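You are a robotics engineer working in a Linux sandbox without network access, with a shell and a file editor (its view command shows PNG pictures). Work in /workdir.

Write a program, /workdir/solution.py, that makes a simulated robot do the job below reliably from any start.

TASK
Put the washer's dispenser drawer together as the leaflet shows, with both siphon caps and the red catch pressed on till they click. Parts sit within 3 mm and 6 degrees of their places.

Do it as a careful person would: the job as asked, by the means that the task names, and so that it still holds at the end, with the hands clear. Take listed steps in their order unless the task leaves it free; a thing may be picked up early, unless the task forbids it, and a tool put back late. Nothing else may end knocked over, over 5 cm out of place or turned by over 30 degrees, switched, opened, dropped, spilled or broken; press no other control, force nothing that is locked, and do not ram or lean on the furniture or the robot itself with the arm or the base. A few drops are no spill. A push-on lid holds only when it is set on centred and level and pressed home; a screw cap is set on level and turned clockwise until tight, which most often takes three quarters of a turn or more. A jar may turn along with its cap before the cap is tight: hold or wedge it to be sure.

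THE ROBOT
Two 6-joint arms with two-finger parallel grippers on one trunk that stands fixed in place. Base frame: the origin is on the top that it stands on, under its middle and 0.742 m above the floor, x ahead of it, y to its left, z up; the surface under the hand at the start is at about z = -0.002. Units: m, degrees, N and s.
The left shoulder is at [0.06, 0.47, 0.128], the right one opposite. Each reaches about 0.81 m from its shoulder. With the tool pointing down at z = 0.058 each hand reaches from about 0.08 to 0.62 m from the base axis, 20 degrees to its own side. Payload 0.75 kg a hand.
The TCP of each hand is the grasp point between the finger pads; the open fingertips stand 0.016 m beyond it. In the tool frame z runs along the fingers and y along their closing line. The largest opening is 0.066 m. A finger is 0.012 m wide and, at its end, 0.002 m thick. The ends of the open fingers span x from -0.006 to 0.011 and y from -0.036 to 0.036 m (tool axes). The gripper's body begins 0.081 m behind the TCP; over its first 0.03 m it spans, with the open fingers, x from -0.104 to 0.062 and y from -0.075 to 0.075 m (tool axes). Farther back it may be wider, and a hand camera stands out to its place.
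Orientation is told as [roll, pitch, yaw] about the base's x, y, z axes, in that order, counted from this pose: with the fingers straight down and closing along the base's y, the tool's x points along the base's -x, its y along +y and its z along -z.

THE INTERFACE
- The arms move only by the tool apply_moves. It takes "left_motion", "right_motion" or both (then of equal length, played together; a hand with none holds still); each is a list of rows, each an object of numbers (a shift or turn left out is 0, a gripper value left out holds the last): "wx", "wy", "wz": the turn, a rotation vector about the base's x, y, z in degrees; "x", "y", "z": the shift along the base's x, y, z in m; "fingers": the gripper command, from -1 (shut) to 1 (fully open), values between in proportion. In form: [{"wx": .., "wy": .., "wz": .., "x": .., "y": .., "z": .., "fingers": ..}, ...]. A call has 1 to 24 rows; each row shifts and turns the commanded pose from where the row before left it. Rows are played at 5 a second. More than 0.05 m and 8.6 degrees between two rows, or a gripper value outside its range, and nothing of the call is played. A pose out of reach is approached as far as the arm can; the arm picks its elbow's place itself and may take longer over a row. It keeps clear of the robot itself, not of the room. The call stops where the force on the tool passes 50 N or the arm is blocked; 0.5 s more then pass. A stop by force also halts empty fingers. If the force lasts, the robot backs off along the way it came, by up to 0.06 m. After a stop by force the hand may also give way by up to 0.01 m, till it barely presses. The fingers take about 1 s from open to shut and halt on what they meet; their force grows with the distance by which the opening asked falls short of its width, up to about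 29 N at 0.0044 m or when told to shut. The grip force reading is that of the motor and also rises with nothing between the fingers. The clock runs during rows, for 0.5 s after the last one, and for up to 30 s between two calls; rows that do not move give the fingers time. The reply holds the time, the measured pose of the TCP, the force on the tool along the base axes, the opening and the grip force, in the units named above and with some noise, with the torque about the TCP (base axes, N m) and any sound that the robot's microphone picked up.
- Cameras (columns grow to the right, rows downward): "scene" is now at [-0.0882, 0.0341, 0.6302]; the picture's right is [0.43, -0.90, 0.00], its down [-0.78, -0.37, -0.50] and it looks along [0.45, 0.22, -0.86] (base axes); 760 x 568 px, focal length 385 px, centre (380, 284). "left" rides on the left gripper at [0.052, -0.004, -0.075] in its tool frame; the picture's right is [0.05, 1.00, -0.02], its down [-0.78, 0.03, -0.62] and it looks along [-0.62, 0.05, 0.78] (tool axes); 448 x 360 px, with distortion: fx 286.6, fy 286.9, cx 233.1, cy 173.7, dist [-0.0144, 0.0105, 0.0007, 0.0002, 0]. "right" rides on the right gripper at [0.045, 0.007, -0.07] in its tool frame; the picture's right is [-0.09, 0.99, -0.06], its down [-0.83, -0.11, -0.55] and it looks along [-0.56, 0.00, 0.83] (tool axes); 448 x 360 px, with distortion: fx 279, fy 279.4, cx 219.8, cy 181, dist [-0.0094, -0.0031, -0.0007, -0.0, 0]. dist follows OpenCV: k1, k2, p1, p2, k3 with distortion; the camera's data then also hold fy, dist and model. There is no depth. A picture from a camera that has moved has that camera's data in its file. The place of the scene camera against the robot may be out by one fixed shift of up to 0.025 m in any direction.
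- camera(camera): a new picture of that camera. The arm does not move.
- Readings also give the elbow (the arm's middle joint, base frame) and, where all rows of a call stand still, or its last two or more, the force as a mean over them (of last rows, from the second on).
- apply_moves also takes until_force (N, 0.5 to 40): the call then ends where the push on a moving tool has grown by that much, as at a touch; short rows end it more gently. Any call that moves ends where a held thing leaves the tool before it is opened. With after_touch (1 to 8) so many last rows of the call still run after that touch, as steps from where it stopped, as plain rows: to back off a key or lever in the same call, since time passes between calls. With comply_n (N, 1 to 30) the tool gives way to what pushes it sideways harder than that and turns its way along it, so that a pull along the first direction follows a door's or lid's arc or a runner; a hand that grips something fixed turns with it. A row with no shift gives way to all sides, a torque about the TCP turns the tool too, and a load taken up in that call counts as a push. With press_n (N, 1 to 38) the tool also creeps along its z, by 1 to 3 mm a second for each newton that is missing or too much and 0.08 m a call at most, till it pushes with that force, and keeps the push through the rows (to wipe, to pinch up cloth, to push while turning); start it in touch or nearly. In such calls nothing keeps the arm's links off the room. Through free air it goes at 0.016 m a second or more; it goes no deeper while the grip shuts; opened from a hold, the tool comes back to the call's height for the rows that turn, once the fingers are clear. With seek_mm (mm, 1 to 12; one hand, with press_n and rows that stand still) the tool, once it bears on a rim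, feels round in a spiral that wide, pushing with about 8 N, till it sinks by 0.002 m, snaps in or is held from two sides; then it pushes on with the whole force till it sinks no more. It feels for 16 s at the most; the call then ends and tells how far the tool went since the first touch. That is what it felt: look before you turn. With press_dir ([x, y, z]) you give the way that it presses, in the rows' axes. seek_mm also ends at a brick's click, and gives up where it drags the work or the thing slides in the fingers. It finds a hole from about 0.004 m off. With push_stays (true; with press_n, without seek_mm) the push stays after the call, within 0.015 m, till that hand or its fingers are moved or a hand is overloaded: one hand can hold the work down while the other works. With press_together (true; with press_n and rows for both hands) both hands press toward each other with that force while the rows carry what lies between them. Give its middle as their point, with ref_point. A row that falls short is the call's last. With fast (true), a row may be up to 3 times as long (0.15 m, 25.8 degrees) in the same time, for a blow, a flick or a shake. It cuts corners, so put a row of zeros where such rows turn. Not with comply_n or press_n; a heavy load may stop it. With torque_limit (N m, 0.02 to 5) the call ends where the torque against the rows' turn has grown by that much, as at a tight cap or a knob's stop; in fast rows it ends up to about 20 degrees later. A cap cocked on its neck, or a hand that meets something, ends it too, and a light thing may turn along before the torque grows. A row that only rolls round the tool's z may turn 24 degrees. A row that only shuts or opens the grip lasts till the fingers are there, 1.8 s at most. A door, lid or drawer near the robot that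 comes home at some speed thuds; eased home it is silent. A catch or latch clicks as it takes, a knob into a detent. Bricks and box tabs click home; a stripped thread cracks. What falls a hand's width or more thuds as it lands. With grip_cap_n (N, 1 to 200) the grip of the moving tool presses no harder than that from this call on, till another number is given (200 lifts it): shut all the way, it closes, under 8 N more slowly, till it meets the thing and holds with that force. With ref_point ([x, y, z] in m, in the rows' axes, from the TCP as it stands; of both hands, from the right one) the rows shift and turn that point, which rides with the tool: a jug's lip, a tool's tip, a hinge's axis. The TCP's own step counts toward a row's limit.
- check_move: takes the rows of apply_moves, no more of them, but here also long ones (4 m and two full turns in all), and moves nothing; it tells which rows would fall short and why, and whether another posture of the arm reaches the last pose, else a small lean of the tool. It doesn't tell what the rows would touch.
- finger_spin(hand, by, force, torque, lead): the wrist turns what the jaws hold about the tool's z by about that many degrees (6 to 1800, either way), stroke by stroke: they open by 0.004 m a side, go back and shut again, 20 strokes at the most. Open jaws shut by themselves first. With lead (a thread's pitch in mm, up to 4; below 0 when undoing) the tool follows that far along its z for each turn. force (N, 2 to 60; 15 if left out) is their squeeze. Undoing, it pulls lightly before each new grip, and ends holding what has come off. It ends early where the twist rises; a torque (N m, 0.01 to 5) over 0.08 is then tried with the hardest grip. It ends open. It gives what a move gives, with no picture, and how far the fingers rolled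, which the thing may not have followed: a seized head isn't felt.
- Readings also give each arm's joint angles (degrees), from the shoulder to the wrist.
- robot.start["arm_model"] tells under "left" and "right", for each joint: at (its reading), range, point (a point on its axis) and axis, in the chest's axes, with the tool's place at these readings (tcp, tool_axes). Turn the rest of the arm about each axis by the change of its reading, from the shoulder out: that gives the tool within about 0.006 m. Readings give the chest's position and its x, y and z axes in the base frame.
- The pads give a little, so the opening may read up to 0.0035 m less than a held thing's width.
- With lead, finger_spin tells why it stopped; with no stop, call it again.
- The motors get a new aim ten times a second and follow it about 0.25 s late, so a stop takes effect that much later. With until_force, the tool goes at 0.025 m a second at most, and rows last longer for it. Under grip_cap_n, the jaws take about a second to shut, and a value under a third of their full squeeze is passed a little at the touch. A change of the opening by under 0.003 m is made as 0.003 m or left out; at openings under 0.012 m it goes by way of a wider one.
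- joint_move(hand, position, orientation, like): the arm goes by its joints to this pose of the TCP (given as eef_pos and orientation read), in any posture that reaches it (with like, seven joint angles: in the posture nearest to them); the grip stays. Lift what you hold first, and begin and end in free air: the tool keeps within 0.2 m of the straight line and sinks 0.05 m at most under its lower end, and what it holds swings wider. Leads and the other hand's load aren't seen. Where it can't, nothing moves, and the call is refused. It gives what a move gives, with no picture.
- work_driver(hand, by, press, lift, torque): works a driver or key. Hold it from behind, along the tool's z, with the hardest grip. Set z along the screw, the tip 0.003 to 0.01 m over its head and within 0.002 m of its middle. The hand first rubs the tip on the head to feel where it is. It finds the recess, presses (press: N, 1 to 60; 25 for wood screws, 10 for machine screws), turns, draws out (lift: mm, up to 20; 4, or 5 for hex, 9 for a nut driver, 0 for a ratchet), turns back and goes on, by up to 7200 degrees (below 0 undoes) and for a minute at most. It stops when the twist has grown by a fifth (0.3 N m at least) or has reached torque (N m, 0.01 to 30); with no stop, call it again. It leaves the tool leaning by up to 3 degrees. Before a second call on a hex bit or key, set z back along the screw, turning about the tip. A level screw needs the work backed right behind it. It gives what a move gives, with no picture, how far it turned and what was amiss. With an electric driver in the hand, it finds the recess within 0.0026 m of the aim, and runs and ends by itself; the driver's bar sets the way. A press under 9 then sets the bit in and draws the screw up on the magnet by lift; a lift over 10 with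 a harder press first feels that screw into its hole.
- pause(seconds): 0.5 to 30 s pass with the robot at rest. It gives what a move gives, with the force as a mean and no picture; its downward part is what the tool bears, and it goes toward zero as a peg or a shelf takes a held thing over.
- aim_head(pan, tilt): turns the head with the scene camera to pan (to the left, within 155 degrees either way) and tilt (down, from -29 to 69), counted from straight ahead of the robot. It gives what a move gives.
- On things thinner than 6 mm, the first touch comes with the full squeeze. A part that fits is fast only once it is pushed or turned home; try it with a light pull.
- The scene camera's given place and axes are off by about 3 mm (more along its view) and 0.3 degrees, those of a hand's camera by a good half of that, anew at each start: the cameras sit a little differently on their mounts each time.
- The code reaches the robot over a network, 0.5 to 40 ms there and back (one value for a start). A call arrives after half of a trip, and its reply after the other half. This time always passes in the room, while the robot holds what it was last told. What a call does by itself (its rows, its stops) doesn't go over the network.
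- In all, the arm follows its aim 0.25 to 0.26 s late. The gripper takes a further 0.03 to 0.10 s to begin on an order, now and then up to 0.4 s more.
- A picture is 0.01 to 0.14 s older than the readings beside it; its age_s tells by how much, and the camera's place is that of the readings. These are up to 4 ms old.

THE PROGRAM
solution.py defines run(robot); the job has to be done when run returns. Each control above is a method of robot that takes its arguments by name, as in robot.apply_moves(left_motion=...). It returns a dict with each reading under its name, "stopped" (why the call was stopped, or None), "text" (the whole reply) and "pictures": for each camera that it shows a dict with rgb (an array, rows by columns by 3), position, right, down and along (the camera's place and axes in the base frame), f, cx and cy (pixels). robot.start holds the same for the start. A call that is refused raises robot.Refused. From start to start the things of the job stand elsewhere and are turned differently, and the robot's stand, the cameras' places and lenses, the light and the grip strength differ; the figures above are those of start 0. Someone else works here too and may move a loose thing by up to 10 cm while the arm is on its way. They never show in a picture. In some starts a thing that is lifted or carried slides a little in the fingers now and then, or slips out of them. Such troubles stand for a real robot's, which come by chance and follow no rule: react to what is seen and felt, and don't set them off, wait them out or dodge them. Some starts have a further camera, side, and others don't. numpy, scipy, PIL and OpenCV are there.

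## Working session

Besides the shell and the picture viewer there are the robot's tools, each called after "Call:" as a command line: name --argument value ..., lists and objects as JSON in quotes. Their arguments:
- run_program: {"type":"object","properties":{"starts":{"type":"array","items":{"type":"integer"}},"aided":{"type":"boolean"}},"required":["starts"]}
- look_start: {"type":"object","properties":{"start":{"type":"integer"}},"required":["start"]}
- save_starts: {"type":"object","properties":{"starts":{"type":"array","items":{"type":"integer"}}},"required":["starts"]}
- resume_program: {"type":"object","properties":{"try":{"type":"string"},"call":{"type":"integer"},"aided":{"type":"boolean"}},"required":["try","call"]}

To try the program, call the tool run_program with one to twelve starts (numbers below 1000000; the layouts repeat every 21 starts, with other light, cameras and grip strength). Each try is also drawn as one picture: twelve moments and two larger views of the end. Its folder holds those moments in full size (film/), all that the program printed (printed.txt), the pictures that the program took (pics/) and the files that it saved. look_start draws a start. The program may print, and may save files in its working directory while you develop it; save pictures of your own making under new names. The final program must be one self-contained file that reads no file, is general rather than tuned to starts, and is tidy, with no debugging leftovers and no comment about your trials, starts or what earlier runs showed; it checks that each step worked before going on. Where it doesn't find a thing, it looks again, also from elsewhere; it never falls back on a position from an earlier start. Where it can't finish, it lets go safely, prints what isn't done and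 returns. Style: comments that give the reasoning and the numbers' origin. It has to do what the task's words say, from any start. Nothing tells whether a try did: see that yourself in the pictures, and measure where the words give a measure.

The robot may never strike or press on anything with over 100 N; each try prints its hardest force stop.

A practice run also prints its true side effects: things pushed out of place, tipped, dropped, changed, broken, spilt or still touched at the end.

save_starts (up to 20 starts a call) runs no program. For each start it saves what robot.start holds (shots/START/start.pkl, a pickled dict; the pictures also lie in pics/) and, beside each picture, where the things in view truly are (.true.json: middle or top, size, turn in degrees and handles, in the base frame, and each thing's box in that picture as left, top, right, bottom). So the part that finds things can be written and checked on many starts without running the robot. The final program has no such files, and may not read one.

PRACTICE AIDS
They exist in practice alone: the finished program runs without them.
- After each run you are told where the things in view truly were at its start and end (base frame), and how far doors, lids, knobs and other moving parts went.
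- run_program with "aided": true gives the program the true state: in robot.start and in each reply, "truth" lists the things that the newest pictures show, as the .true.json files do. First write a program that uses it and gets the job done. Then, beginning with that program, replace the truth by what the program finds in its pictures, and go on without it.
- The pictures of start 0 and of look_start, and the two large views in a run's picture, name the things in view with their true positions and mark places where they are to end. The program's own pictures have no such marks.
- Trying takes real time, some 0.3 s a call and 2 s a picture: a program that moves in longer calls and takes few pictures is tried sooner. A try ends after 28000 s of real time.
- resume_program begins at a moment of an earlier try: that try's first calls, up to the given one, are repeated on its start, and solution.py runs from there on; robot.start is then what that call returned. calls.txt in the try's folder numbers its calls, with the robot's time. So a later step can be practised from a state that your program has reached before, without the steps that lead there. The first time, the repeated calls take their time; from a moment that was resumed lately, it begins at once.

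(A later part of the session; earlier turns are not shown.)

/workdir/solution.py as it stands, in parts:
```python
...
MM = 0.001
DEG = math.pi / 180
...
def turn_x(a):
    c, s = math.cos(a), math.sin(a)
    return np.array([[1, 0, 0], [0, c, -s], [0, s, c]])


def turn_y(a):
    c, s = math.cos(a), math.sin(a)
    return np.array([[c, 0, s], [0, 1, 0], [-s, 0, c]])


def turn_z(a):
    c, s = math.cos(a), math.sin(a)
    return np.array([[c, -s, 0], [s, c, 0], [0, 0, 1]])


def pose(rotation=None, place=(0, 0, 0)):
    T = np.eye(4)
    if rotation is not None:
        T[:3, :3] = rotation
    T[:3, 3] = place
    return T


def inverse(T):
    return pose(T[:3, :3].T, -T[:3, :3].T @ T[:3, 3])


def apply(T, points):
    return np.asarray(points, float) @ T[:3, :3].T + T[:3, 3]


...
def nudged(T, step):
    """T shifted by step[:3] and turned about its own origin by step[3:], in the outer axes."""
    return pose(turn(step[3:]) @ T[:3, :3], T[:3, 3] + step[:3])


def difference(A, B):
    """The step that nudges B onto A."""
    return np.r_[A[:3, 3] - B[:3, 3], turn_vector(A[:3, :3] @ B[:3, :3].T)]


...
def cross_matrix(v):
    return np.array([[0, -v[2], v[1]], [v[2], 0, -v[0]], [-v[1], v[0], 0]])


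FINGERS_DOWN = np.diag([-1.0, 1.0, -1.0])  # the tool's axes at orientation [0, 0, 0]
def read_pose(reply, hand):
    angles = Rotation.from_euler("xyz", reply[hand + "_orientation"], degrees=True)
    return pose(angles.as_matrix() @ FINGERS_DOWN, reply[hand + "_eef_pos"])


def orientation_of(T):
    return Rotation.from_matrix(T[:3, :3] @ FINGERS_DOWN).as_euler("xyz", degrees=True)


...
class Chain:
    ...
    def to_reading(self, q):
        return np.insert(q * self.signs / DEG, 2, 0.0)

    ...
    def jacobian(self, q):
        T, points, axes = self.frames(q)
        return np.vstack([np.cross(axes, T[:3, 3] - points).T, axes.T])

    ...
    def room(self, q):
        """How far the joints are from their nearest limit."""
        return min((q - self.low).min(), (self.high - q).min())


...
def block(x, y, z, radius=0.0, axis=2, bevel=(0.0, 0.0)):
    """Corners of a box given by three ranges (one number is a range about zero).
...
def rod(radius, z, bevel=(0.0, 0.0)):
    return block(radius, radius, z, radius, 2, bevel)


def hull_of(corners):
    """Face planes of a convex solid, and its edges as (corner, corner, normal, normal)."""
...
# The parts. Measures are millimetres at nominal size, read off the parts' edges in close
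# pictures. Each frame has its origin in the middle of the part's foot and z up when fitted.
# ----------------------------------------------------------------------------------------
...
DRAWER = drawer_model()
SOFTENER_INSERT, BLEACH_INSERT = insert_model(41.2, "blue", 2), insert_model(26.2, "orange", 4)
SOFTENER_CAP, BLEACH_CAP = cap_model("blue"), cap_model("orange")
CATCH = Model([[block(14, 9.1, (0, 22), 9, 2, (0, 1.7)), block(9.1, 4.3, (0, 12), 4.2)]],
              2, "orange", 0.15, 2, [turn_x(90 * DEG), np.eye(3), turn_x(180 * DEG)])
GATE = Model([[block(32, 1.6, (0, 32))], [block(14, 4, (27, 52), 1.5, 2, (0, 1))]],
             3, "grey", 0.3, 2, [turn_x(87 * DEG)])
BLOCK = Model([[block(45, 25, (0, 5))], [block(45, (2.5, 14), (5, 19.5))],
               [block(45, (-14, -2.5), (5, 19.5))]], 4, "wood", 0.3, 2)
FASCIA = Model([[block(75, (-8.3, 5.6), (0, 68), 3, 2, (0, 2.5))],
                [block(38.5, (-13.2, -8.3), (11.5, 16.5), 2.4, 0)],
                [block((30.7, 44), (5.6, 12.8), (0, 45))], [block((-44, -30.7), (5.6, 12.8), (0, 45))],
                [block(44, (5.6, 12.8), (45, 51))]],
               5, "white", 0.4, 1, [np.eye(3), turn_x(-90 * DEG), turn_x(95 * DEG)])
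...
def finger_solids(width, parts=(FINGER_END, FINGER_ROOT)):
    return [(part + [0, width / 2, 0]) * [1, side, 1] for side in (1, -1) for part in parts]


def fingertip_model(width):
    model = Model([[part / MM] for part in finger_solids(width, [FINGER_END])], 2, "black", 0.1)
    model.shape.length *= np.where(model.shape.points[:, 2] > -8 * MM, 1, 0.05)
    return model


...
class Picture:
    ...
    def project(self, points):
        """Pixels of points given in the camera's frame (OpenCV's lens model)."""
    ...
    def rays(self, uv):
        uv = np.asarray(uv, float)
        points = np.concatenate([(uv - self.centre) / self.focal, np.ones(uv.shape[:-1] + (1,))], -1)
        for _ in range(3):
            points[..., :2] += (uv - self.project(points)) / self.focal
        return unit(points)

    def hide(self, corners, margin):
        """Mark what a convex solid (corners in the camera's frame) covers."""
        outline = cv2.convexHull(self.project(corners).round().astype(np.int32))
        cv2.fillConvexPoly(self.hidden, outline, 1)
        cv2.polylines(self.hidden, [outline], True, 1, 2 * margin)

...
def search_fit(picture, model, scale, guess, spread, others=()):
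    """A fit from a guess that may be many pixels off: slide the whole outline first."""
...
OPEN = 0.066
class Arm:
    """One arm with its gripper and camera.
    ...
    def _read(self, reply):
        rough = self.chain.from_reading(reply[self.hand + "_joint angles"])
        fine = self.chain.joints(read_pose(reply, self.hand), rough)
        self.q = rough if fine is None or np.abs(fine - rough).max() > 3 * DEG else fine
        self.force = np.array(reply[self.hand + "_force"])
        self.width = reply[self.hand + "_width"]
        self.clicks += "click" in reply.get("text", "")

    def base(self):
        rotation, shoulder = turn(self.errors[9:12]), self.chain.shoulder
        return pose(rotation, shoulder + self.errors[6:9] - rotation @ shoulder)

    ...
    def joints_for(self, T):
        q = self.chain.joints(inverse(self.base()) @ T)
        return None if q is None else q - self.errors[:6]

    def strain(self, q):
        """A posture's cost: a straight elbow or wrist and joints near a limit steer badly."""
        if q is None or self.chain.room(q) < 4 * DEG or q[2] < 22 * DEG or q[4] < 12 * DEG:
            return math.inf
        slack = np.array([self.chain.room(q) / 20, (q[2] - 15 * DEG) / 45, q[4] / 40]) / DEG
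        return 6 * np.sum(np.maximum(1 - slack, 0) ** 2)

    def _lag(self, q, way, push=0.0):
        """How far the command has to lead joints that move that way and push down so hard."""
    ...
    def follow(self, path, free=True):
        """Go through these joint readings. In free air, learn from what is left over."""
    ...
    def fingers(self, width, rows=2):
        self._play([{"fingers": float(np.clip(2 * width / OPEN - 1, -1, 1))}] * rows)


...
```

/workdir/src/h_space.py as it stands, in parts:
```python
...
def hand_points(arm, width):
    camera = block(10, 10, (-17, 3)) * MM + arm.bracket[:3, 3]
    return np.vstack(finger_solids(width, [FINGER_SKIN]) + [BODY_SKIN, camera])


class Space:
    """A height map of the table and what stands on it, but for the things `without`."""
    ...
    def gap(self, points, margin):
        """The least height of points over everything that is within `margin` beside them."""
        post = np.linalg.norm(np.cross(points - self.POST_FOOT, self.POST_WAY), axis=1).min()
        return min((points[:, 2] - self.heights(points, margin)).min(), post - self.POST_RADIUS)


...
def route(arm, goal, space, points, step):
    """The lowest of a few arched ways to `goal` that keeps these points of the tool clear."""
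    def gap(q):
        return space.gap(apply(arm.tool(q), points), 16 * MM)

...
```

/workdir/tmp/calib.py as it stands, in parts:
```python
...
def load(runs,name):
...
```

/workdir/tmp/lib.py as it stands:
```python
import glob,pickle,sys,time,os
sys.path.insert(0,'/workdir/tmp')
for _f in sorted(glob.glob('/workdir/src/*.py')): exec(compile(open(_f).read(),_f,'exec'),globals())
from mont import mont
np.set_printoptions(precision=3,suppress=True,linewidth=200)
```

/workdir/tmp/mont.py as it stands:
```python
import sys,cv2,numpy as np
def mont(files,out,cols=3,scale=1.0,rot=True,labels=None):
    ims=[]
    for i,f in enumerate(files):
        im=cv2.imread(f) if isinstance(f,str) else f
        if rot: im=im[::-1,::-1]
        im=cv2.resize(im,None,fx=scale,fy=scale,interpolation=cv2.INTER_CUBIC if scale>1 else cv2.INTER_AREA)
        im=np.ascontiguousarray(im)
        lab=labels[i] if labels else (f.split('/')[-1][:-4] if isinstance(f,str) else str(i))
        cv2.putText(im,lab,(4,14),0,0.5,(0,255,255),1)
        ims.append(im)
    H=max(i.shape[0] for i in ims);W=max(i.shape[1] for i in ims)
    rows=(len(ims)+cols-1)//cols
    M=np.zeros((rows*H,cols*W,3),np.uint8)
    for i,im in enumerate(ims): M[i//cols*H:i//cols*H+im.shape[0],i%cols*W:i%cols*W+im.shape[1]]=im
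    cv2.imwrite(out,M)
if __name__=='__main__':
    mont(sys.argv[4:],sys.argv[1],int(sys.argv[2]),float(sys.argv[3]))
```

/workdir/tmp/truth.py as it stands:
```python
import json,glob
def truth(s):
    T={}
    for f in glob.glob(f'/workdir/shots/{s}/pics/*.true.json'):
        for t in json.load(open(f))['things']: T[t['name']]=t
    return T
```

Call:
run_program --starts '[0,1,2,3,5,6,7,8,10,11]' --aided true

```text
start 0: the program crashed; ended at 54 s after 43 calls; force stops 0; side effects: none; picture: runs/008_start0/film.png
truly, at the start (base frame, m): dispenser drawer middle [0.152, 0.225, 0.026], turned 25.0 degrees; softener insert middle [0.35, 0.165, 0.021], turned -172.0 degrees; bleach insert middle [0.355, 0.329, 0.021], turned 147.0 degrees; liquid gate middle [0.249, -0.031, 0.031], turned 117.0 degrees; fascia panel middle [0.299, -0.131, 0.033], turned -179.0 degrees; softener siphon cap middle [0.297, 0.489, 0.009], turned -176.0 degrees; bleach siphon cap middle [0.208, 0.5, 0.009], turned 54.0 degrees; release catch middle [0.158, -0.06, 0.007], turned -137.0 degrees; descaler sachets box middle [0.55, 0.7, 0.06], turned 159.0 degrees; dispenser drawer leaflet middle [0.542, 0.132, 0.125], turned -95.0 degrees
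truly, at the end (base frame, m): dispenser drawer middle [0.152, 0.225, 0.026], turned 25.0 degrees; softener insert middle [0.35, 0.165, 0.021], turned -172.0 degrees; bleach insert middle [0.355, 0.329, 0.021], turned 147.0 degrees; liquid gate middle [0.249, -0.031, 0.031], turned 117.0 degrees; fascia panel middle [0.299, -0.131, 0.033], turned -179.0 degrees; softener siphon cap middle [0.297, 0.489, 0.009], turned -176.0 degrees; bleach siphon cap middle [0.208, 0.5, 0.009], turned 54.0 degrees; release catch middle [0.158, -0.06, 0.007], turned -137.0 degrees; slotted block middle [0.249, -0.031, 0.008], turned -63.0 degrees; descaler sachets box middle [0.55, 0.7, 0.06], turned 159.0 degrees; dispenser drawer leaflet middle [0.542, 0.132, 0.125], turned -95.0 degrees
Traceback (most recent call last):
  File "solution.py", line 853, in run
    q=go(a,pose(R,np.array([x,y,0])-R@(M[:3,3]+M[:3,2]*.40)))
  File "solution.py", line 845, in go
    q=a.joints_for(T);a.follow(joint_line(a,a.q,q,.035));return q
                               ~~~~~~~~~~^^^^^^^^^^^^^^
  File "solution.py", line 798, in joint_line
    poses = [arm.chain.tool(q) for q in np.linspace(a, b, 7)]
                                        ~~~~~~~~~~~^^^^^^^^^
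TypeError: unsupported operand type(s) for -: 'NoneType' and 'float'

start 1: the program crashed; ended at 1 s after 1 calls; force stops 0; side effects: none; picture: runs/008_start1/film.png
truly, at the start (base frame, m): dispenser drawer middle [0.267, 0.098, 0.021], turned 64.0 degrees; softener insert middle [0.438, 0.11, 0.017], turned -50.0 degrees; bleach insert middle [0.372, 0.321, 0.017], turned 44.0 degrees; liquid gate middle [0.22, -0.083, 0.025], turned 77.0 degrees; fascia panel middle [0.212, -0.337, 0.027], turned 89.0 degrees; softener siphon cap middle [0.235, 0.269, 0.005], turned 105.0 degrees; bleach siphon cap middle [0.42, 0.218, 0.005], turned 77.0 degrees; release catch middle [0.357, -0.051, 0.004], turned 117.0 degrees; slotted block middle [0.22, -0.083, 0.005], turned -103.0 degrees; dispenser drawer leaflet middle [0.625, -0.009, 0.122], turned -83.0 degrees
truly, at the end (base frame, m): dispenser drawer middle [0.267, 0.098, 0.021], turned 64.0 degrees; softener insert middle [0.438, 0.11, 0.017], turned -50.0 degrees; bleach insert middle [0.372, 0.321, 0.017], turned 44.0 degrees; liquid gate middle [0.22, -0.083, 0.025], turned 77.0 degrees; fascia panel middle [0.212, -0.337, 0.027], turned 89.0 degrees; softener siphon cap middle [0.235, 0.269, 0.005], turned 105.0 degrees; bleach siphon cap middle [0.42, 0.218, 0.005], turned 77.0 degrees; release catch middle [0.357, -0.051, 0.004], turned 117.0 degrees; slotted block middle [0.22, -0.083, 0.005], turned -103.0 degrees; dispenser drawer leaflet middle [0.625, -0.009, 0.122], turned -83.0 degrees
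Traceback (most recent call last):
  File "solution.py", line 847, in run
    T=a.tool();T[2,3]=.33;a.move(T,.03)
                          ~~~~~~^^^^^^^
  File "solution.py", line 713, in move
    self.follow(self.line(T, step), free)
                ~~~~~~~~~^^^^^^^^^
  File "solution.py", line 709, in line
    raise Trouble("a pose is out of reach")
<run_path>.Trouble: a pose is out of reach

start 2: the program crashed; ended at 20 s after 17 calls; force stops 0; side effects: none; picture: runs/008_start2/film.png
truly, at the start (base frame, m): dispenser drawer middle [0.139, 0.144, 0.021], turned 164.0 degrees; softener insert middle [0.322, -0.007, 0.016], turned -166.0 degrees; bleach insert middle [0.188, 0.323, 0.016], turned 106.0 degrees; liquid gate middle [0.328, 0.369, 0.025], turned 29.0 degrees; fascia panel middle [0.208, -0.021, 0.028], turned -122.0 degrees; softener siphon cap middle [0.309, 0.204, 0.004], turned -117.0 degrees; bleach siphon cap middle [0.3, 0.12, 0.004], turned -23.0 degrees; release catch middle [0.333, 0.428, 0.002], turned 174.0 degrees; slotted block middle [0.329, 0.35, 0.003], turned -154.0 degrees; dispenser drawer leaflet middle [0.56, 0.205, 0.122], turned -85.0 degrees
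truly, at the end (base frame, m): dispenser drawer middle [0.139, 0.144, 0.021], turned 164.0 degrees; softener insert middle [0.322, -0.007, 0.016], turned -166.0 degrees; bleach insert middle [0.188, 0.323, 0.016], turned 106.0 degrees; liquid gate middle [0.328, 0.369, 0.025], turned 29.0 degrees; fascia panel middle [0.208, -0.021, 0.028], turned -122.0 degrees; softener siphon cap middle [0.309, 0.204, 0.004], turned -117.0 degrees; bleach siphon cap middle [0.3, 0.12, 0.004], turned -23.0 degrees; release catch middle [0.333, 0.428, 0.002], turned 174.0 degrees; dispenser drawer leaflet middle [0.56, 0.205, 0.122], turned -85.0 degrees; slotted block middle [0.329, 0.35, 0.003], turned -154.0 degrees
Traceback (most recent call last):
  File "solution.py", line 862, in run
    for j in range(4): a.move(T);e.append('%.1f'%(np.linalg.norm(difference(a.tool(),T)[:3])*1e3))
                       ~~~~~~^^^
  File "solution.py", line 713, in move
    self.follow(self.line(T, step), free)
                ~~~~~~~~~^^^^^^^^^
  File "solution.py", line 709, in line
    raise Trouble("a pose is out of reach")
<run_path>.Trouble: a pose is out of reach

start 3: the program crashed; ended at 54 s after 43 calls; force stops 0; side effects: none; picture: runs/008_start3/film.png
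truly, at the start (base frame, m): dispenser drawer middle [0.077, 0.145, 0.017], turned -99.0 degrees; softener insert middle [0.322, 0.264, 0.012], turned -91.0 degrees; bleach insert middle [0.183, 0.345, 0.012], turned 169.0 degrees; liquid gate middle [0.203, -0.02, 0.021], turned 95.0 degrees; fascia panel middle [0.231, -0.209, 0.024], turned -87.0 degrees; softener siphon cap middle [0.009, 0.298, 0.0], turned 166.0 degrees; bleach siphon cap middle [0.302, 0.07, 0.0], turned -38.0 degrees; release catch middle [0.437, -0.056, -0.001], turned 42.0 degrees; dispenser drawer leaflet middle [0.504, 0.297, 0.124], turned -100.0 degrees
truly, at the end (base frame, m): dispenser drawer middle [0.077, 0.145, 0.017], turned -99.0 degrees; softener insert middle [0.322, 0.264, 0.012], turned -91.0 degrees; bleach insert middle [0.183, 0.345, 0.012], turned 169.0 degrees; liquid gate middle [0.203, -0.02, 0.021], turned 95.0 degrees; fascia panel middle [0.231, -0.209, 0.024], turned -87.0 degrees; softener siphon cap middle [0.009, 0.298, 0.0], turned 166.0 degrees; bleach siphon cap middle [0.302, 0.07, 0.0], turned -38.0 degrees; release catch middle [0.437, -0.056, -0.001], turned 42.0 degrees; slotted block middle [0.203, -0.02, 0.0], turned -85.0 degrees; dispenser drawer leaflet middle [0.504, 0.297, 0.124], turned -100.0 degrees
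Traceback (most recent call last):
  File "solution.py", line 853, in run
    q=go(a,pose(R,np.array([x,y,0])-R@(M[:3,3]+M[:3,2]*.40)))
  File "solution.py", line 845, in go
    q=a.joints_for(T);a.follow(joint_line(a,a.q,q,.035));return q
                               ~~~~~~~~~~^^^^^^^^^^^^^^
  File "solution.py", line 798, in joint_line
    poses = [arm.chain.tool(q) for q in np.linspace(a, b, 7)]
                                        ~~~~~~~~~~~^^^^^^^^^
TypeError: unsupported operand type(s) for -: 'NoneType' and 'float'

start 5: the program crashed; ended at 52 s after 43 calls; force stops 0; side effects: none; picture: runs/008_start5/film.png
truly, at the start (base frame, m): dispenser drawer middle [0.434, 0.186, 0.028], turned 174.0 degrees; softener insert middle [0.297, -0.082, 0.023], turned 175.0 degrees; bleach insert middle [0.279, 0.455, 0.023], turned 116.0 degrees; liquid gate middle [0.229, 0.203, 0.032], turned -85.0 degrees; fascia panel middle [0.152, -0.233, 0.035], turned -117.0 degrees; softener siphon cap middle [0.243, 0.037, 0.009], turned 74.0 degrees; bleach siphon cap middle [0.362, 0.375, 0.009], turned 160.0 degrees; release catch middle [0.422, -0.059, 0.008], turned 10.0 degrees; slotted block middle [0.229, 0.203, 0.009], turned 95.0 degrees
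truly, at the end (base frame, m): dispenser drawer middle [0.434, 0.186, 0.028], turned 174.0 degrees; softener insert middle [0.297, -0.082, 0.023], turned 175.0 degrees; bleach insert middle [0.279, 0.455, 0.023], turned 116.0 degrees; liquid gate middle [0.229, 0.203, 0.032], turned -85.0 degrees; fascia panel middle [0.152, -0.233, 0.035], turned -117.0 degrees; softener siphon cap middle [0.243, 0.037, 0.009], turned 74.0 degrees; bleach siphon cap middle [0.362, 0.375, 0.009], turned 160.0 degrees; release catch middle [0.422, -0.059, 0.008], turned 10.0 degrees; slotted block middle [0.229, 0.203, 0.009], turned 95.0 degrees
Traceback (most recent call last):
  File "solution.py", line 853, in run
    q=go(a,pose(R,np.array([x,y,0])-R@(M[:3,3]+M[:3,2]*.40)))
  File "solution.py", line 845, in go
    q=a.joints_for(T);a.follow(joint_line(a,a.q,q,.035));return q
                               ~~~~~~~~~~^^^^^^^^^^^^^^
  File "solution.py", line 798, in joint_line
    poses = [arm.chain.tool(q) for q in np.linspace(a, b, 7)]
                                        ~~~~~~~~~~~^^^^^^^^^
TypeError: unsupported operand type(s) for -: 'NoneType' and 'float'

start 6: the program crashed; ended at 1 s after 1 calls; force stops 0; side effects: none; picture: runs/008_start6/film.png
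truly, at the start (base frame, m): dispenser drawer middle [0.272, 0.07, 0.023], turned -131.0 degrees; softener insert middle [0.382, 0.267, 0.018], turned 141.0 degrees; bleach insert middle [0.351, -0.108, 0.018], turned -100.0 degrees; liquid gate middle [0.45, 0.134, 0.027], turned 133.0 degrees; fascia panel middle [0.201, -0.125, 0.029], turned -167.0 degrees; softener siphon cap middle [0.246, 0.26, 0.007], turned 41.0 degrees; bleach siphon cap middle [0.203, 0.339, 0.007], turned -142.0 degrees; release catch middle [0.392, -0.311, 0.005], turned -148.0 degrees; slotted block middle [0.45, 0.134, 0.006], turned -47.0 degrees; dispenser drawer leaflet middle [0.64, 0.075, 0.128], turned -92.0 degrees
truly, at the end (base frame, m): dispenser drawer middle [0.272, 0.07, 0.023], turned -131.0 degrees; softener insert middle [0.382, 0.267, 0.018], turned 141.0 degrees; bleach insert middle [0.351, -0.108, 0.018], turned -100.0 degrees; liquid gate middle [0.45, 0.134, 0.027], turned 133.0 degrees; fascia panel middle [0.201, -0.125, 0.029], turned -167.0 degrees; softener siphon cap middle [0.246, 0.26, 0.007], turned 41.0 degrees; bleach siphon cap middle [0.203, 0.339, 0.007], turned -142.0 degrees; release catch middle [0.392, -0.311, 0.005], turned -148.0 degrees; slotted block middle [0.45, 0.134, 0.006], turned -47.0 degrees; dispenser drawer leaflet middle [0.64, 0.075, 0.128], turned -92.0 degrees
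Traceback (most recent call last):
  File "solution.py", line 847, in run
    T=a.tool();T[2,3]=.33;a.move(T,.03)
                          ~~~~~~^^^^^^^
  File "solution.py", line 713, in move
    self.follow(self.line(T, step), free)
                ~~~~~~~~~^^^^^^^^^
  File "solution.py", line 709, in line
    raise Trouble("a pose is out of reach")
<run_path>.Trouble: a pose is out of reach

start 7: the program crashed; ended at 1 s after 1 calls; force stops 0; side effects: none; picture: runs/008_start7/film.png
truly, at the start (base frame, m): dispenser drawer middle [0.189, 0.167, 0.019], turned -100.0 degrees; softener insert middle [0.258, -0.004, 0.014], turned -61.0 degrees; bleach insert middle [0.245, 0.363, 0.014], turned 3.0 degrees; liquid gate middle [0.374, -0.067, 0.023], turned 82.0 degrees; fascia panel middle [0.388, 0.08, 0.026], turned -9.0 degrees; softener siphon cap middle [0.449, 0.368, 0.001], turned -3.0 degrees; bleach siphon cap middle [0.42, 0.24, 0.001], turned 124.0 degrees; release catch middle [0.116, 0.053, -0.001], turned 20.0 degrees; slotted block middle [0.374, -0.067, 0.0], turned -98.0 degrees; dispenser drawer leaflet middle [0.647, 0.118, 0.118], turned -88.0 degrees; descaler sachets box middle [0.611, 0.653, 0.073], turned -105.0 degrees
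truly, at the end (base frame, m): dispenser drawer middle [0.189, 0.167, 0.019], turned -100.0 degrees; softener insert middle [0.258, -0.004, 0.014], turned -61.0 degrees; bleach insert middle [0.245, 0.363, 0.014], turned 3.0 degrees; liquid gate middle [0.374, -0.067, 0.023], turned 82.0 degrees; fascia panel middle [0.388, 0.08, 0.026], turned -9.0 degrees; softener siphon cap middle [0.449, 0.368, 0.001], turned -3.0 degrees; bleach siphon cap middle [0.42, 0.24, 0.001], turned 124.0 degrees; release catch middle [0.116, 0.053, -0.001], turned 20.0 degrees; slotted block middle [0.374, -0.067, 0.0], turned -98.0 degrees; dispenser drawer leaflet middle [0.647, 0.118, 0.118], turned -88.0 degrees
Traceback (most recent call last):
  File "solution.py", line 847, in run
    T=a.tool();T[2,3]=.33;a.move(T,.03)
                          ~~~~~~^^^^^^^
  File "solution.py", line 713, in move
    self.follow(self.line(T, step), free)
                ~~~~~~~~~^^^^^^^^^
  File "solution.py", line 709, in line
    raise Trouble("a pose is out of reach")
<run_path>.Trouble: a pose is out of reach

start 8: the program crashed; ended at 2 s after 1 calls; force stops 0; side effects: none; picture: runs/008_start8/film.png
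truly, at the start (base frame, m): dispenser drawer middle [0.447, 0.187, 0.028], turned 47.0 degrees; softener insert middle [0.26, 0.245, 0.023], turned -63.0 degrees; bleach insert middle [0.234, 0.541, 0.023], turned -10.0 degrees; liquid gate middle [0.401, -0.057, 0.032], turned -119.0 degrees; fascia panel middle [0.148, -0.122, 0.034], turned -173.0 degrees; softener siphon cap middle [0.348, 0.511, 0.01], turned -23.0 degrees; bleach siphon cap middle [0.27, 0.118, 0.01], turned 62.0 degrees; release catch middle [0.289, -0.097, 0.008], turned 29.0 degrees; slotted block middle [0.421, -0.055, 0.01], turned -119.0 degrees; dispenser drawer leaflet middle [0.679, 0.217, 0.128], turned -91.0 degrees
truly, at the end (base frame, m): dispenser drawer middle [0.447, 0.187, 0.028], turned 47.0 degrees; softener insert middle [0.26, 0.245, 0.023], turned -63.0 degrees; bleach insert middle [0.234, 0.541, 0.023], turned -10.0 degrees; liquid gate middle [0.401, -0.057, 0.032], turned -119.0 degrees; fascia panel middle [0.148, -0.122, 0.034], turned -173.0 degrees; softener siphon cap middle [0.348, 0.511, 0.01], turned -23.0 degrees; bleach siphon cap middle [0.27, 0.118, 0.01], turned 62.0 degrees; release catch middle [0.289, -0.097, 0.008], turned 29.0 degrees; slotted block middle [0.421, -0.055, 0.01], turned -119.0 degrees; dispenser drawer leaflet middle [0.679, 0.217, 0.128], turned -91.0 degrees
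Traceback (most recent call last):
  File "solution.py", line 847, in run
    T=a.tool();T[2,3]=.33;a.move(T,.03)
                          ~~~~~~^^^^^^^
  File "solution.py", line 713, in move
    self.follow(self.line(T, step), free)
                ~~~~~~~~~^^^^^^^^^
  File "solution.py", line 709, in line
    raise Trouble("a pose is out of reach")
<run_path>.Trouble: a pose is out of reach

start 10: the program crashed; ended at 2 s after 1 calls; force stops 0; side effects: none; picture: runs/008_start10/film.png
truly, at the start (base frame, m): dispenser drawer middle [0.399, 0.005, 0.022], turned 75.0 degrees; softener insert middle [0.169, 0.146, 0.016], turned 106.0 degrees; bleach insert middle [0.333, 0.28, 0.016], turned -144.0 degrees; liquid gate middle [0.266, -0.134, 0.026], turned 46.0 degrees; fascia panel middle [0.121, -0.081, 0.028], turned 77.0 degrees; softener siphon cap middle [0.341, -0.307, 0.003], turned -112.0 degrees; bleach siphon cap middle [0.449, 0.403, 0.003], turned 97.0 degrees; release catch middle [0.223, 0.032, 0.002], turned 40.0 degrees; slotted block middle [0.266, -0.134, 0.003], turned -134.0 degrees; descaler sachets box middle [0.644, 0.495, 0.074], turned -121.0 degrees; dispenser drawer leaflet middle [0.669, 0.068, 0.118], turned -88.0 degrees
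truly, at the end (base frame, m): dispenser drawer middle [0.399, 0.005, 0.022], turned 75.0 degrees; softener insert middle [0.169, 0.146, 0.016], turned 106.0 degrees; bleach insert middle [0.333, 0.28, 0.016], turned -144.0 degrees; liquid gate middle [0.266, -0.134, 0.026], turned 46.0 degrees; fascia panel middle [0.121, -0.081, 0.028], turned 77.0 degrees; softener siphon cap middle [0.341, -0.307, 0.003], turned -112.0 degrees; bleach siphon cap middle [0.449, 0.403, 0.003], turned 97.0 degrees; release catch middle [0.223, 0.032, 0.002], turned 40.0 degrees; slotted block middle [0.266, -0.134, 0.003], turned -134.0 degrees; dispenser drawer leaflet middle [0.669, 0.068, 0.118], turned -88.0 degrees; descaler sachets box middle [0.644, 0.495, 0.074], turned -121.0 degrees
Traceback (most recent call last):
  File "solution.py", line 847, in run
    T=a.tool();T[2,3]=.33;a.move(T,.03)
                          ~~~~~~^^^^^^^
  File "solution.py", line 713, in move
    self.follow(self.line(T, step), free)
                ~~~~~~~~~^^^^^^^^^
  File "solution.py", line 709, in line
    raise Trouble("a pose is out of reach")
<run_path>.Trouble: a pose is out of reach

start 11: the program ran to its end; ended at 65 s after 48 calls; force stops 0; side effects: none; picture: runs/008_start11/film.png
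truly, at the start (base frame, m): dispenser drawer middle [0.246, 0.091, 0.019], turned -176.0 degrees; softener insert middle [0.196, 0.397, 0.014], turned 61.0 degrees; bleach insert middle [0.354, 0.292, 0.014], turned -156.0 degrees; liquid gate middle [0.396, 0.05, 0.023], turned 84.0 degrees; fascia panel middle [0.169, -0.129, 0.025], turned -135.0 degrees; softener siphon cap middle [0.342, -0.228, 0.003], turned -173.0 degrees; bleach siphon cap middle [0.271, 0.527, 0.003], turned -160.0 degrees; release catch middle [0.134, 0.22, 0.001], turned -47.0 degrees; dispenser drawer leaflet middle [0.602, 0.153, 0.118], turned -95.0 degrees; slotted block middle [0.396, 0.05, 0.002], turned -96.0 degrees
truly, at the end (base frame, m): dispenser drawer middle [0.246, 0.091, 0.019], turned -176.0 degrees; softener insert middle [0.196, 0.397, 0.014], turned 61.0 degrees; bleach insert middle [0.354, 0.292, 0.014], turned -156.0 degrees; liquid gate middle [0.396, 0.05, 0.023], turned 84.0 degrees; fascia panel middle [0.169, -0.129, 0.025], turned -135.0 degrees; softener siphon cap middle [0.342, -0.228, 0.003], turned -173.0 degrees; bleach siphon cap middle [0.271, 0.527, 0.003], turned -160.0 degrees; release catch middle [0.134, 0.22, 0.001], turned -47.0 degrees; dispenser drawer leaflet middle [0.602, 0.153, 0.118], turned -95.0 degrees; slotted block middle [0.396, 0.05, 0.002], turned -96.0 degrees
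0.3 0.9 0.6 1.1 | 1.4 0.7 1.2 1.3 | 2.7 0.9 1.4 1.1 | 1.2 1.2 0.4 0.4
```

```bash
cd /workdir && cat > src/g_world.py <<'E'


# ----------------------------------------------------------------------------------------
# What is known about the room: one Kalman filter over the arms' errors and all the things
# ----------------------------------------------------------------------------------------

def lever(offset):
    """Carries a small shift and turn about one point over to a point at `offset` from it."""
    return np.block([[np.eye(3), -cross_matrix(offset)], [np.zeros((3, 3)), np.eye(3)]])


def twice(rotation):
    return np.kron(np.eye(2), rotation)


def spread_of(mm, degrees):
    return np.diag(np.r_[np.ones(3) * mm * MM, np.ones(3) * degrees * DEG] ** 2)


CELL = 2 * MM
MAP_CORNER, MAP_SIZE = np.array([-0.16, -0.72]), np.array([440, 760])


def cells_of(points):
    return ((points[..., :2] - MAP_CORNER) / CELL).round().astype(np.int32)


class Thing:
    """`pose` is None until it is found, and in the tool's frame while it has a `holder`."""

    def __init__(self, name, model, slot):
        self.name, self.model, self.slot = name, model, slot
        self.pose = self.holder = None


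class View:
    """A picture with the joint readings that it was taken at."""

    def __init__(self, arm, data, width):
        self.arm, self.width, self.picture = arm, width, Picture(data)
        q = arm.chain.joints(self.picture.told @ inverse(arm.bracket))
        self.q = arm.q if q is None else q
        for solid in finger_solids(width):
            self.picture.hide(apply(inverse(arm.mount()), solid), 4)

    def camera(self):
        return self.arm.tool(self.q) @ self.arm.mount()


class World:
    """The state is 18 errors of each arm, the parts' common scale, the table's height, and a
    shift and a turn of each thing. Every fitted outline corrects all of them, so the arms get
    calibrated on the very parts that they handle."""

    SCALE, TABLE = 36, 37
    # Joint offsets (degrees), base (mm, degrees) and camera (mm, degrees) before any picture.
    ARM_DOUBT = np.r_[np.array([0.8, 0.7, 0.7, 2.2, 2.2, 2.2]) * DEG, [5 * MM] * 3, [0.6 * DEG] * 3,
                      np.array([2.5, 1.5, 3.0]) * MM, [0.3 * DEG] * 3]

    def __init__(self, robot):
        self.robot = robot
        self.arms = [Arm(robot, "left"), Arm(robot, "right")]
        kinds = [("drawer", DRAWER), ("fascia", FASCIA), ("softener insert", SOFTENER_INSERT),
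                 ("bleach insert", BLEACH_INSERT), ("block", BLOCK), ("gate", GATE),
                 ("softener cap", SOFTENER_CAP), ("bleach cap", BLEACH_CAP), ("catch", CATCH)]
        self.things = [Thing(name, model, slice(38 + 6 * i, 44 + 6 * i))
                       for i, (name, model) in enumerate(kinds)]
        self.scale, self.table = 1.0, 0.0
        self.doubt_all()

    def __getitem__(self, name):
        return next(thing for thing in self.things if thing.name == name)

    def doubt_all(self):
        self.cov = np.diag(np.r_[self.ARM_DOUBT, self.ARM_DOUBT, 0.05, 8 * MM,
                                 np.zeros(6 * len(self.things))] ** 2)

    def put(self, thing, T, spread, on=None, holder=None):
        """Start a thing's estimate afresh: on the table, on another thing or in a hand."""
        thing.pose, thing.holder = T, holder
        follows = np.zeros((6, len(self.cov)))
        if on is not None:
            follows[:, on.slot] = lever(T[:3, 3] - on.pose[:3, 3])
            follows[:3, self.SCALE] = (T[:3, 3] - on.pose[:3, 3]) / self.scale
        elif holder is None:
            follows[2, [self.TABLE, self.SCALE]] = 1, (T[2, 3] - self.table) / self.scale
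        shared = follows @ self.cov
        self.cov[thing.slot], self.cov[:, thing.slot] = shared, shared.T
        self.cov[thing.slot, thing.slot] = shared @ follows.T + spread

    def loosen(self, things, spread, about):
        """Allow for these things having moved as one body."""
        follows = np.zeros((len(self.cov), 6))
        for thing in things:
            follows[thing.slot] = lever(thing.pose[:3, 3] - about)
        self.cov += follows @ spread @ follows.T

    def sight(self, view, T, in_hand):
        """A pose in the camera's frame, and how that changes with the arm's errors."""
        arm, first = view.arm, 18 * self.arms.index(view.arm)
        tool, camera = arm.tool(view.q), view.camera()
        T = tool @ T if in_hand else T
        H = np.zeros((6, len(self.cov)))
        H[:, first + 12:first + 18] = -lever(T[:3, 3] - camera[:3, 3]) @ twice(tool[:3, :3])
        if not in_hand:
            joints = twice(arm.base()[:3, :3]) @ arm.chain.jacobian(view.q + arm.errors[:6])
            H[:, first:first + 6] = -lever(T[:3, 3] - tool[:3, 3]) @ joints
            H[:, first + 6:first + 12] = -lever(T[:3, 3] - arm.chain.shoulder)
        return inverse(camera) @ T, twice(camera[:3, :3].T) @ H

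    def expect(self, view, thing):
        """Where a picture should show a thing, that pose's Jacobian, and one picture's noise."""
        guess, H = self.sight(view, thing.pose, thing.holder is not None)
        frame = view.arm.mount() if thing.holder else view.camera()
        H[:, thing.slot] = twice(frame[:3, :3].T)
        H[:3, self.SCALE] = -guess[:3, 3] / self.scale
        # Edges show some tenths of a millimetre off, which falsifies small things' distance.
        shape = thing.model.shape
        error = 0.7 * MM / np.linalg.norm(shape.high - shape.low)
        ray = np.r_[guess[:3, 3], 0, 0, 0] * error
        noise = np.outer(ray, ray) + spread_of(0.15, 0.5 * error / DEG)
        if not thing.holder:
            # What the 18 errors leave unexplained of an arm's pose.
            noise += lever(guess[:3, 3]) @ spread_of(0.3, 0.1) @ lever(guess[:3, 3]).T
        return guess, H, noise

    def correct(self, fit, guess, H, noise):
        shared = self.cov @ H.T
        gain = shared @ np.linalg.inv(np.eye(6) + fit.information @ (H @ shared + noise))
        step = gain @ (fit.pull + fit.information @ difference(fit.pose, guess))
        self.cov -= gain @ fit.information @ shared.T
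        self.cov = (self.cov + self.cov.T) / 2
        for i, arm in enumerate(self.arms):
            arm.errors = arm.errors + step[18 * i:18 * i + 18]
        self.scale, self.table = self.scale + step[self.SCALE], self.table + step[self.TABLE]
        for thing in self.things:
            if thing.pose is not None:
                thing.pose = nudged(thing.pose, step[thing.slot])

    def find_fingers(self, arm, data, width):
        """The fingertips' place in the picture shows where the camera really sits."""
        view, tips = View(arm, data, width), fingertip_model(width)
        guess, H = self.sight(view, np.eye(4), True)
        noise = spread_of(0.4, 1.0)
        fit = search_fit(Picture(data), tips, 1.0, guess, H @ self.cov @ H.T + noise)
        if fit.support > 0.4:
            self.correct(fit, guess, H, noise)
        return fit

    def unknown_heights(self):
        top = np.full(MAP_SIZE[::-1], 0.09, np.float32)
        top[170:680, 260:] = 0.27
        return top
E
cat >> src/h_space.py <<'E'


def viewpoints(arm, space, target, distance, tilts):
    """Clear postures, with their costs, from which the hand's camera looks at a point.

    The camera is aimed some 35 degrees off the fingers, so a tilt of 35 looks straight down.
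    """
    mount, points = arm.mount(), hand_points(arm, OPEN)
    for yaw, (rank, tilt) in itertools.product(range(0, 360, 20), enumerate(tilts)):
        rotation = turn_z(yaw * DEG) @ FINGERS_DOWN @ turn_y(tilt * DEG)
        T = pose(rotation, target - rotation @ (mount[:3, 3] + mount[:3, 2] * distance))
        q = arm.joints_for(T)
        if arm.strain(q) < 5 and space.gap(apply(T, points), 16 * MM) > 18 * MM:
            yield arm.strain(q) + 0.6 * rank + 0.3 * np.abs(q - arm.q).max(), q
E
cat > tmp/fake.py <<'E'
"""Rough stand-in robot: soft joints, joint offsets, ray-cast pictures, kinematic grasping."""
from lib import *
from truth import truth
NAMES={'dispenser drawer':('drawer',DRAWER,(225,225,220)),'fascia panel':('fascia',FASCIA,(225,225,220)),'softener insert':('softener insert',SOFTENER_INSERT,(50,110,190)),'bleach insert':('bleach insert',BLEACH_INSERT,(220,110,30)),
'slotted block':('block',BLOCK,(190,135,70)),'liquid gate':('gate',GATE,(115,115,120)),'softener siphon cap':('softener cap',SOFTENER_CAP,(50,110,200)),'bleach siphon cap':('bleach cap',BLEACH_CAP,(225,130,30)),'release catch':('catch',CATCH,(200,45,40))}
def true_poses(T,s=None):
    if s is None: s=sum(T['dispenser drawer']['size'])/.371
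    out={}
    for n,(k,m,c) in NAMES.items():
        if n not in T: continue
        t=T[n];R=turn_z(t['yaw']*DEG)
        if 'cap' in n: R=R@turn_y(-t.get('tilt',0)*DEG)
        if 'catch' in n: R=R@turn_x(t.get('tilt',0)*DEG)
        out[k]=pose(R,np.array(t['centre'])-R@m.shape.middle*s)
    return out,s
def layout(s):
    T={}
    for k in (s%21+21,s%21,s):
        if k<40: T.update(truth(k))
    g=T['liquid gate'];T.setdefault('slotted block',dict(g,centre=np.array(g['centre'])-[0,0,.022]))
    T.setdefault('dispenser drawer leaflet',dict(centre=[.66,.15,.12],yaw=-90));T.setdefault('release catch',dict(centre=[.17,-.1,0],yaw=40,tilt=90))
    return T
class Fake:
    class Refused(Exception): pass
    def __init__(s,k,offsets=1):
        s.start=pickle.load(open(f'/workdir/shots/{k}/start.pkl','rb'));T=layout(k);s.P,s.s=true_poses(T);s.rng=rng=np.random.default_rng(k)
        s.z=s.P['drawer'][2,3];s.M={v[0]:v[1] for v in NAMES.values()};s.C={v[0]:v[2] for v in NAMES.values()}
        for n in s.P: s.P[n][2,3]+=s.z+(.005*s.s if n=='gate' else 0)-apply(s.P[n],s.M[n].shape.corners*s.s)[:,2].min()
        L=T['dispenser drawer leaflet'];s.fixed=[(pose(turn_z(L['yaw']*DEG)@turn_x(-35*DEG),L['centre']),[[hull_of(block(205,1,158)*MM)[0]]],(215,212,205)),(np.eye(4),[[hull_of(rod(53,(-10,70))*MM)[0]]],(120,120,115))]
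        s.A={};s.calls=s.pics=s.rows=0;s.held={};s.events=[];s.home=set();s.hook=None
        for h in('left','right'):
            a=s.A[h]=Arm(s,h);a.errors=rng.normal(0,1,18)*World.ARM_DOUBT*.85*offsets;a.width=OPEN;s.held[h]=None
        for h in s.A: s.start['pictures'][h]=s.camera(h)['pictures'][h]
    def camera(s,camera):
        s.pics+=1;a=s.A[camera];d=dict(s.start['pictures'][camera]);told=a.chain.tool(a.q)@a.bracket
        d.update(position=told[:3,3],right=told[:3,0],down=told[:3,1],along=told[:3,2]);p=Picture(d);C=a.tool()@a.mount()
        if not hasattr(a,'rays'): a.rays=p.rays(np.stack(np.meshgrid(np.arange(448),np.arange(360)),-1))
        W=a.rays@C[:3,:3].T;Z=np.where(W[...,2]<0,(s.z-C[2,3])/np.minimum(W[...,2],-1e-6),9.);X=C[:3,3]+W*Z[...,None]
        im=np.where(((abs(X[...,0]-.32)<.48)&(abs(X[...,1]-.1)<.75))[...,None],[85.,120,95],[150.,140,135])
        I=inverse(C);items=[(I@s.pose_of(n),s.s,s.M[n].shape.solids,s.M[n].shape.parts,s.C[n]) for n in s.P]+[(I@T,1,so,None,c) for T,so,c in s.fixed]
        F=finger_solids(a.width);items.append((inverse(a.mount()),1,[[hull_of(f)[0]] for f in F],[[f] for f in F],(30,30,30)))
        for T,k,solids,parts,col in items:
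            for i,pl in enumerate(solids):
                st=1
                if parts:
                    c=apply(T,parts[i][0]*k)
                    if c[:,2].max()<0: continue
                    uv=p.project(c);lo=np.clip(uv.min(0)-3,0,p.size).astype(int);hi=np.clip(uv.max(0)+4,0,p.size).astype(int)
                    if (hi<=lo).any(): continue
                else: lo,hi,st=(0,0),p.size,4
                w=(slice(lo[1],hi[1]),slice(lo[0],hi[0]));R=a.rays[w][::st,::st];sh=R.shape[:2];R=(R.reshape(-1,3)@T[:3,:3]).astype('f4');o=inverse(T)[:3,3]/k
                def span(P):
                    sl=R@P[:,:3].T.astype('f4')+1e-9;t=-(P[:,:3]@o+P[:,3]).astype('f4')/sl;e=np.where(sl<0,t,-9);l=np.where(sl>0,t,9);return e.max(1),l.min(1),P[e.argmax(1),:3],-P[l.argmin(1),:3]
                e,l,n,_=span(pl[0]);dark=np.ones(len(e))
                for P in pl[1:]:
                    e2,l2,_,n2=span(P);m=(e2<=e)&(l2>e);e=np.where(m,l2,e);n=np.where(m[:,None],n2,n);dark[m]=.3 if len(P)>22 or np.ptp(parts[i][1][:,0])<.02 else .8
                n=n@(C@T)[:3,:3].T;sha=((.68+.3*n[:,2]+.1*n[:,0]+.05*n[:,1])*dark).reshape(sh);z=np.where((e<l)&(e>0),e*k,99).reshape(sh)
                if st>1: z,sha=(v.repeat(st,0).repeat(st,1) for v in(z,sha))
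                m=z<Z[w];Z[w][m]=z[m];im[w][m]=sha[m][:,None]*col
        d['rgb']=np.clip(cv2.GaussianBlur(im,(0,0),.8)+s.rng.normal(0,2,(360,448,1)),0,255).astype('u1')
        return {'pictures':{camera:d}}
    def pose_of(s,n):
        for h,v in s.held.items():
            if v and v[0]==n: return s.A[h].tool()@v[1]
        return s.P[n]
    def apply_moves(s,**k):
        s.calls+=1;h=[x[:-7] for x in k if x.endswith('_motion')][0];a=s.A[h];rows=k[h+'_motion'];assert 1<=len(rows)<=24;s.text='';s.stop=None;a.f=0
        for r in rows:
            s.rows+=1;d=np.array([r.get(x,0) for x in('x','y','z','wx','wy','wz')],float);assert np.linalg.norm(d[:3])<=.05 and np.linalg.norm(d[3:])<=8.6
            a.command=nudged(a.command,d*np.repeat([1,DEG],3));qc=a.chain.joints(nudged(a.command,s.rng.normal(0,1,6)*np.repeat([.0003,.001],3)*d.any()),a.q)
            if qc is None or a.chain.room(qc)<0: s.events.append('out of reach');continue
            if abs(qc-a.q).max()>.7: s.events.append('joint jump')
            q=np.clip(a.q,qc-a._lag(qc,np.ones(6)),qc-a._lag(qc,-np.ones(6)));s.physics(a,q,r)
            if s.stop: break
        out={'text':s.text,'stopped':s.stop,'t':s.rows*.2+s.calls*.5}
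        for h,a in s.A.items():
            T=a.chain.tool(a.q);out.update({h+'_eef_pos':T[:3,3].round(4),h+'_orientation':orientation_of(T).round(1),h+'_joint angles':a.chain.to_reading(a.q).round(1),h+'_force':[0,0,getattr(a,'f',0)],h+'_width':a.width})
        return out
    def physics(s,a,q,r):
        a.q=q
        if 'fingers' in r: a.width=(r['fingers']+1)/2*OPEN
if os.path.exists('/workdir/tmp/fakephys.py'): exec(open('/workdir/tmp/fakephys.py').read())
E
cat > exp/survey0.py <<'E'

import pickle
def run(robot):
    st=robot.start;LOG=[('start',st)]
    w=World(robot);sp=Space(w)
    def snap(a,tag):
        r=robot.camera(camera=a.hand);LOG.append((tag,a.hand,a.width,r['pictures'][a.hand],r.get('truth')))
    def go(a,q): a.follow(route(a,q,sp,hand_points(a,OPEN),.035))
    for a,sg in zip(w.arms,(1,-1)):
        home=a.chain.joints(pose(FINGERS_DOWN,a.chain.shoulder+[.22,0,.12]))
        for i,(x,y) in enumerate([(.33,.5),(.36,.3),(.38,.1),(.18,.08),(.1,.26)] if sg>0 else [(.33,-.3),(.38,-.08),(.25,.1),(.12,-.17)]):
            c=min(viewpoints(a,sp,np.array([x,y,0]),.38,(20,10,0,-10)),key=lambda v:v[0]);go(a,c[1])
            snap(a,'survey')
            if i==0:
                for o in(.04,.02): a.fingers(o);snap(a,'fingers')
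                a.fingers(OPEN)
        go(a,home)
    pickle.dump(LOG,open('log.pkl','wb'))
E
cat > tmp/dry.py <<'E'
from fake import *
exec(open(sys.argv[1]).read());os.chdir('/tmp')
for s in eval(sys.argv[2]):
    t=time.time();r=Fake(s);run(r);print(s,r.calls,r.pics,r.rows,r.events,'%.0f s'%(time.time()-t))
E
export OMP_NUM_THREADS=1 OPENBLAS_NUM_THREADS=1; python3 tmp/dry.py exp/survey0.py "[0,1,6,7,8,10]"; cat src/*.py exp/survey0.py > solution.py
```

```text
0 18 15 175 [] 1 s
1 17 15 149 [] 1 s
6 19 15 200 [] 1 s
7 17 15 163 [] 1 s
8 17 15 168 [] 1 s
10 18 15 169 [] 1 s
```

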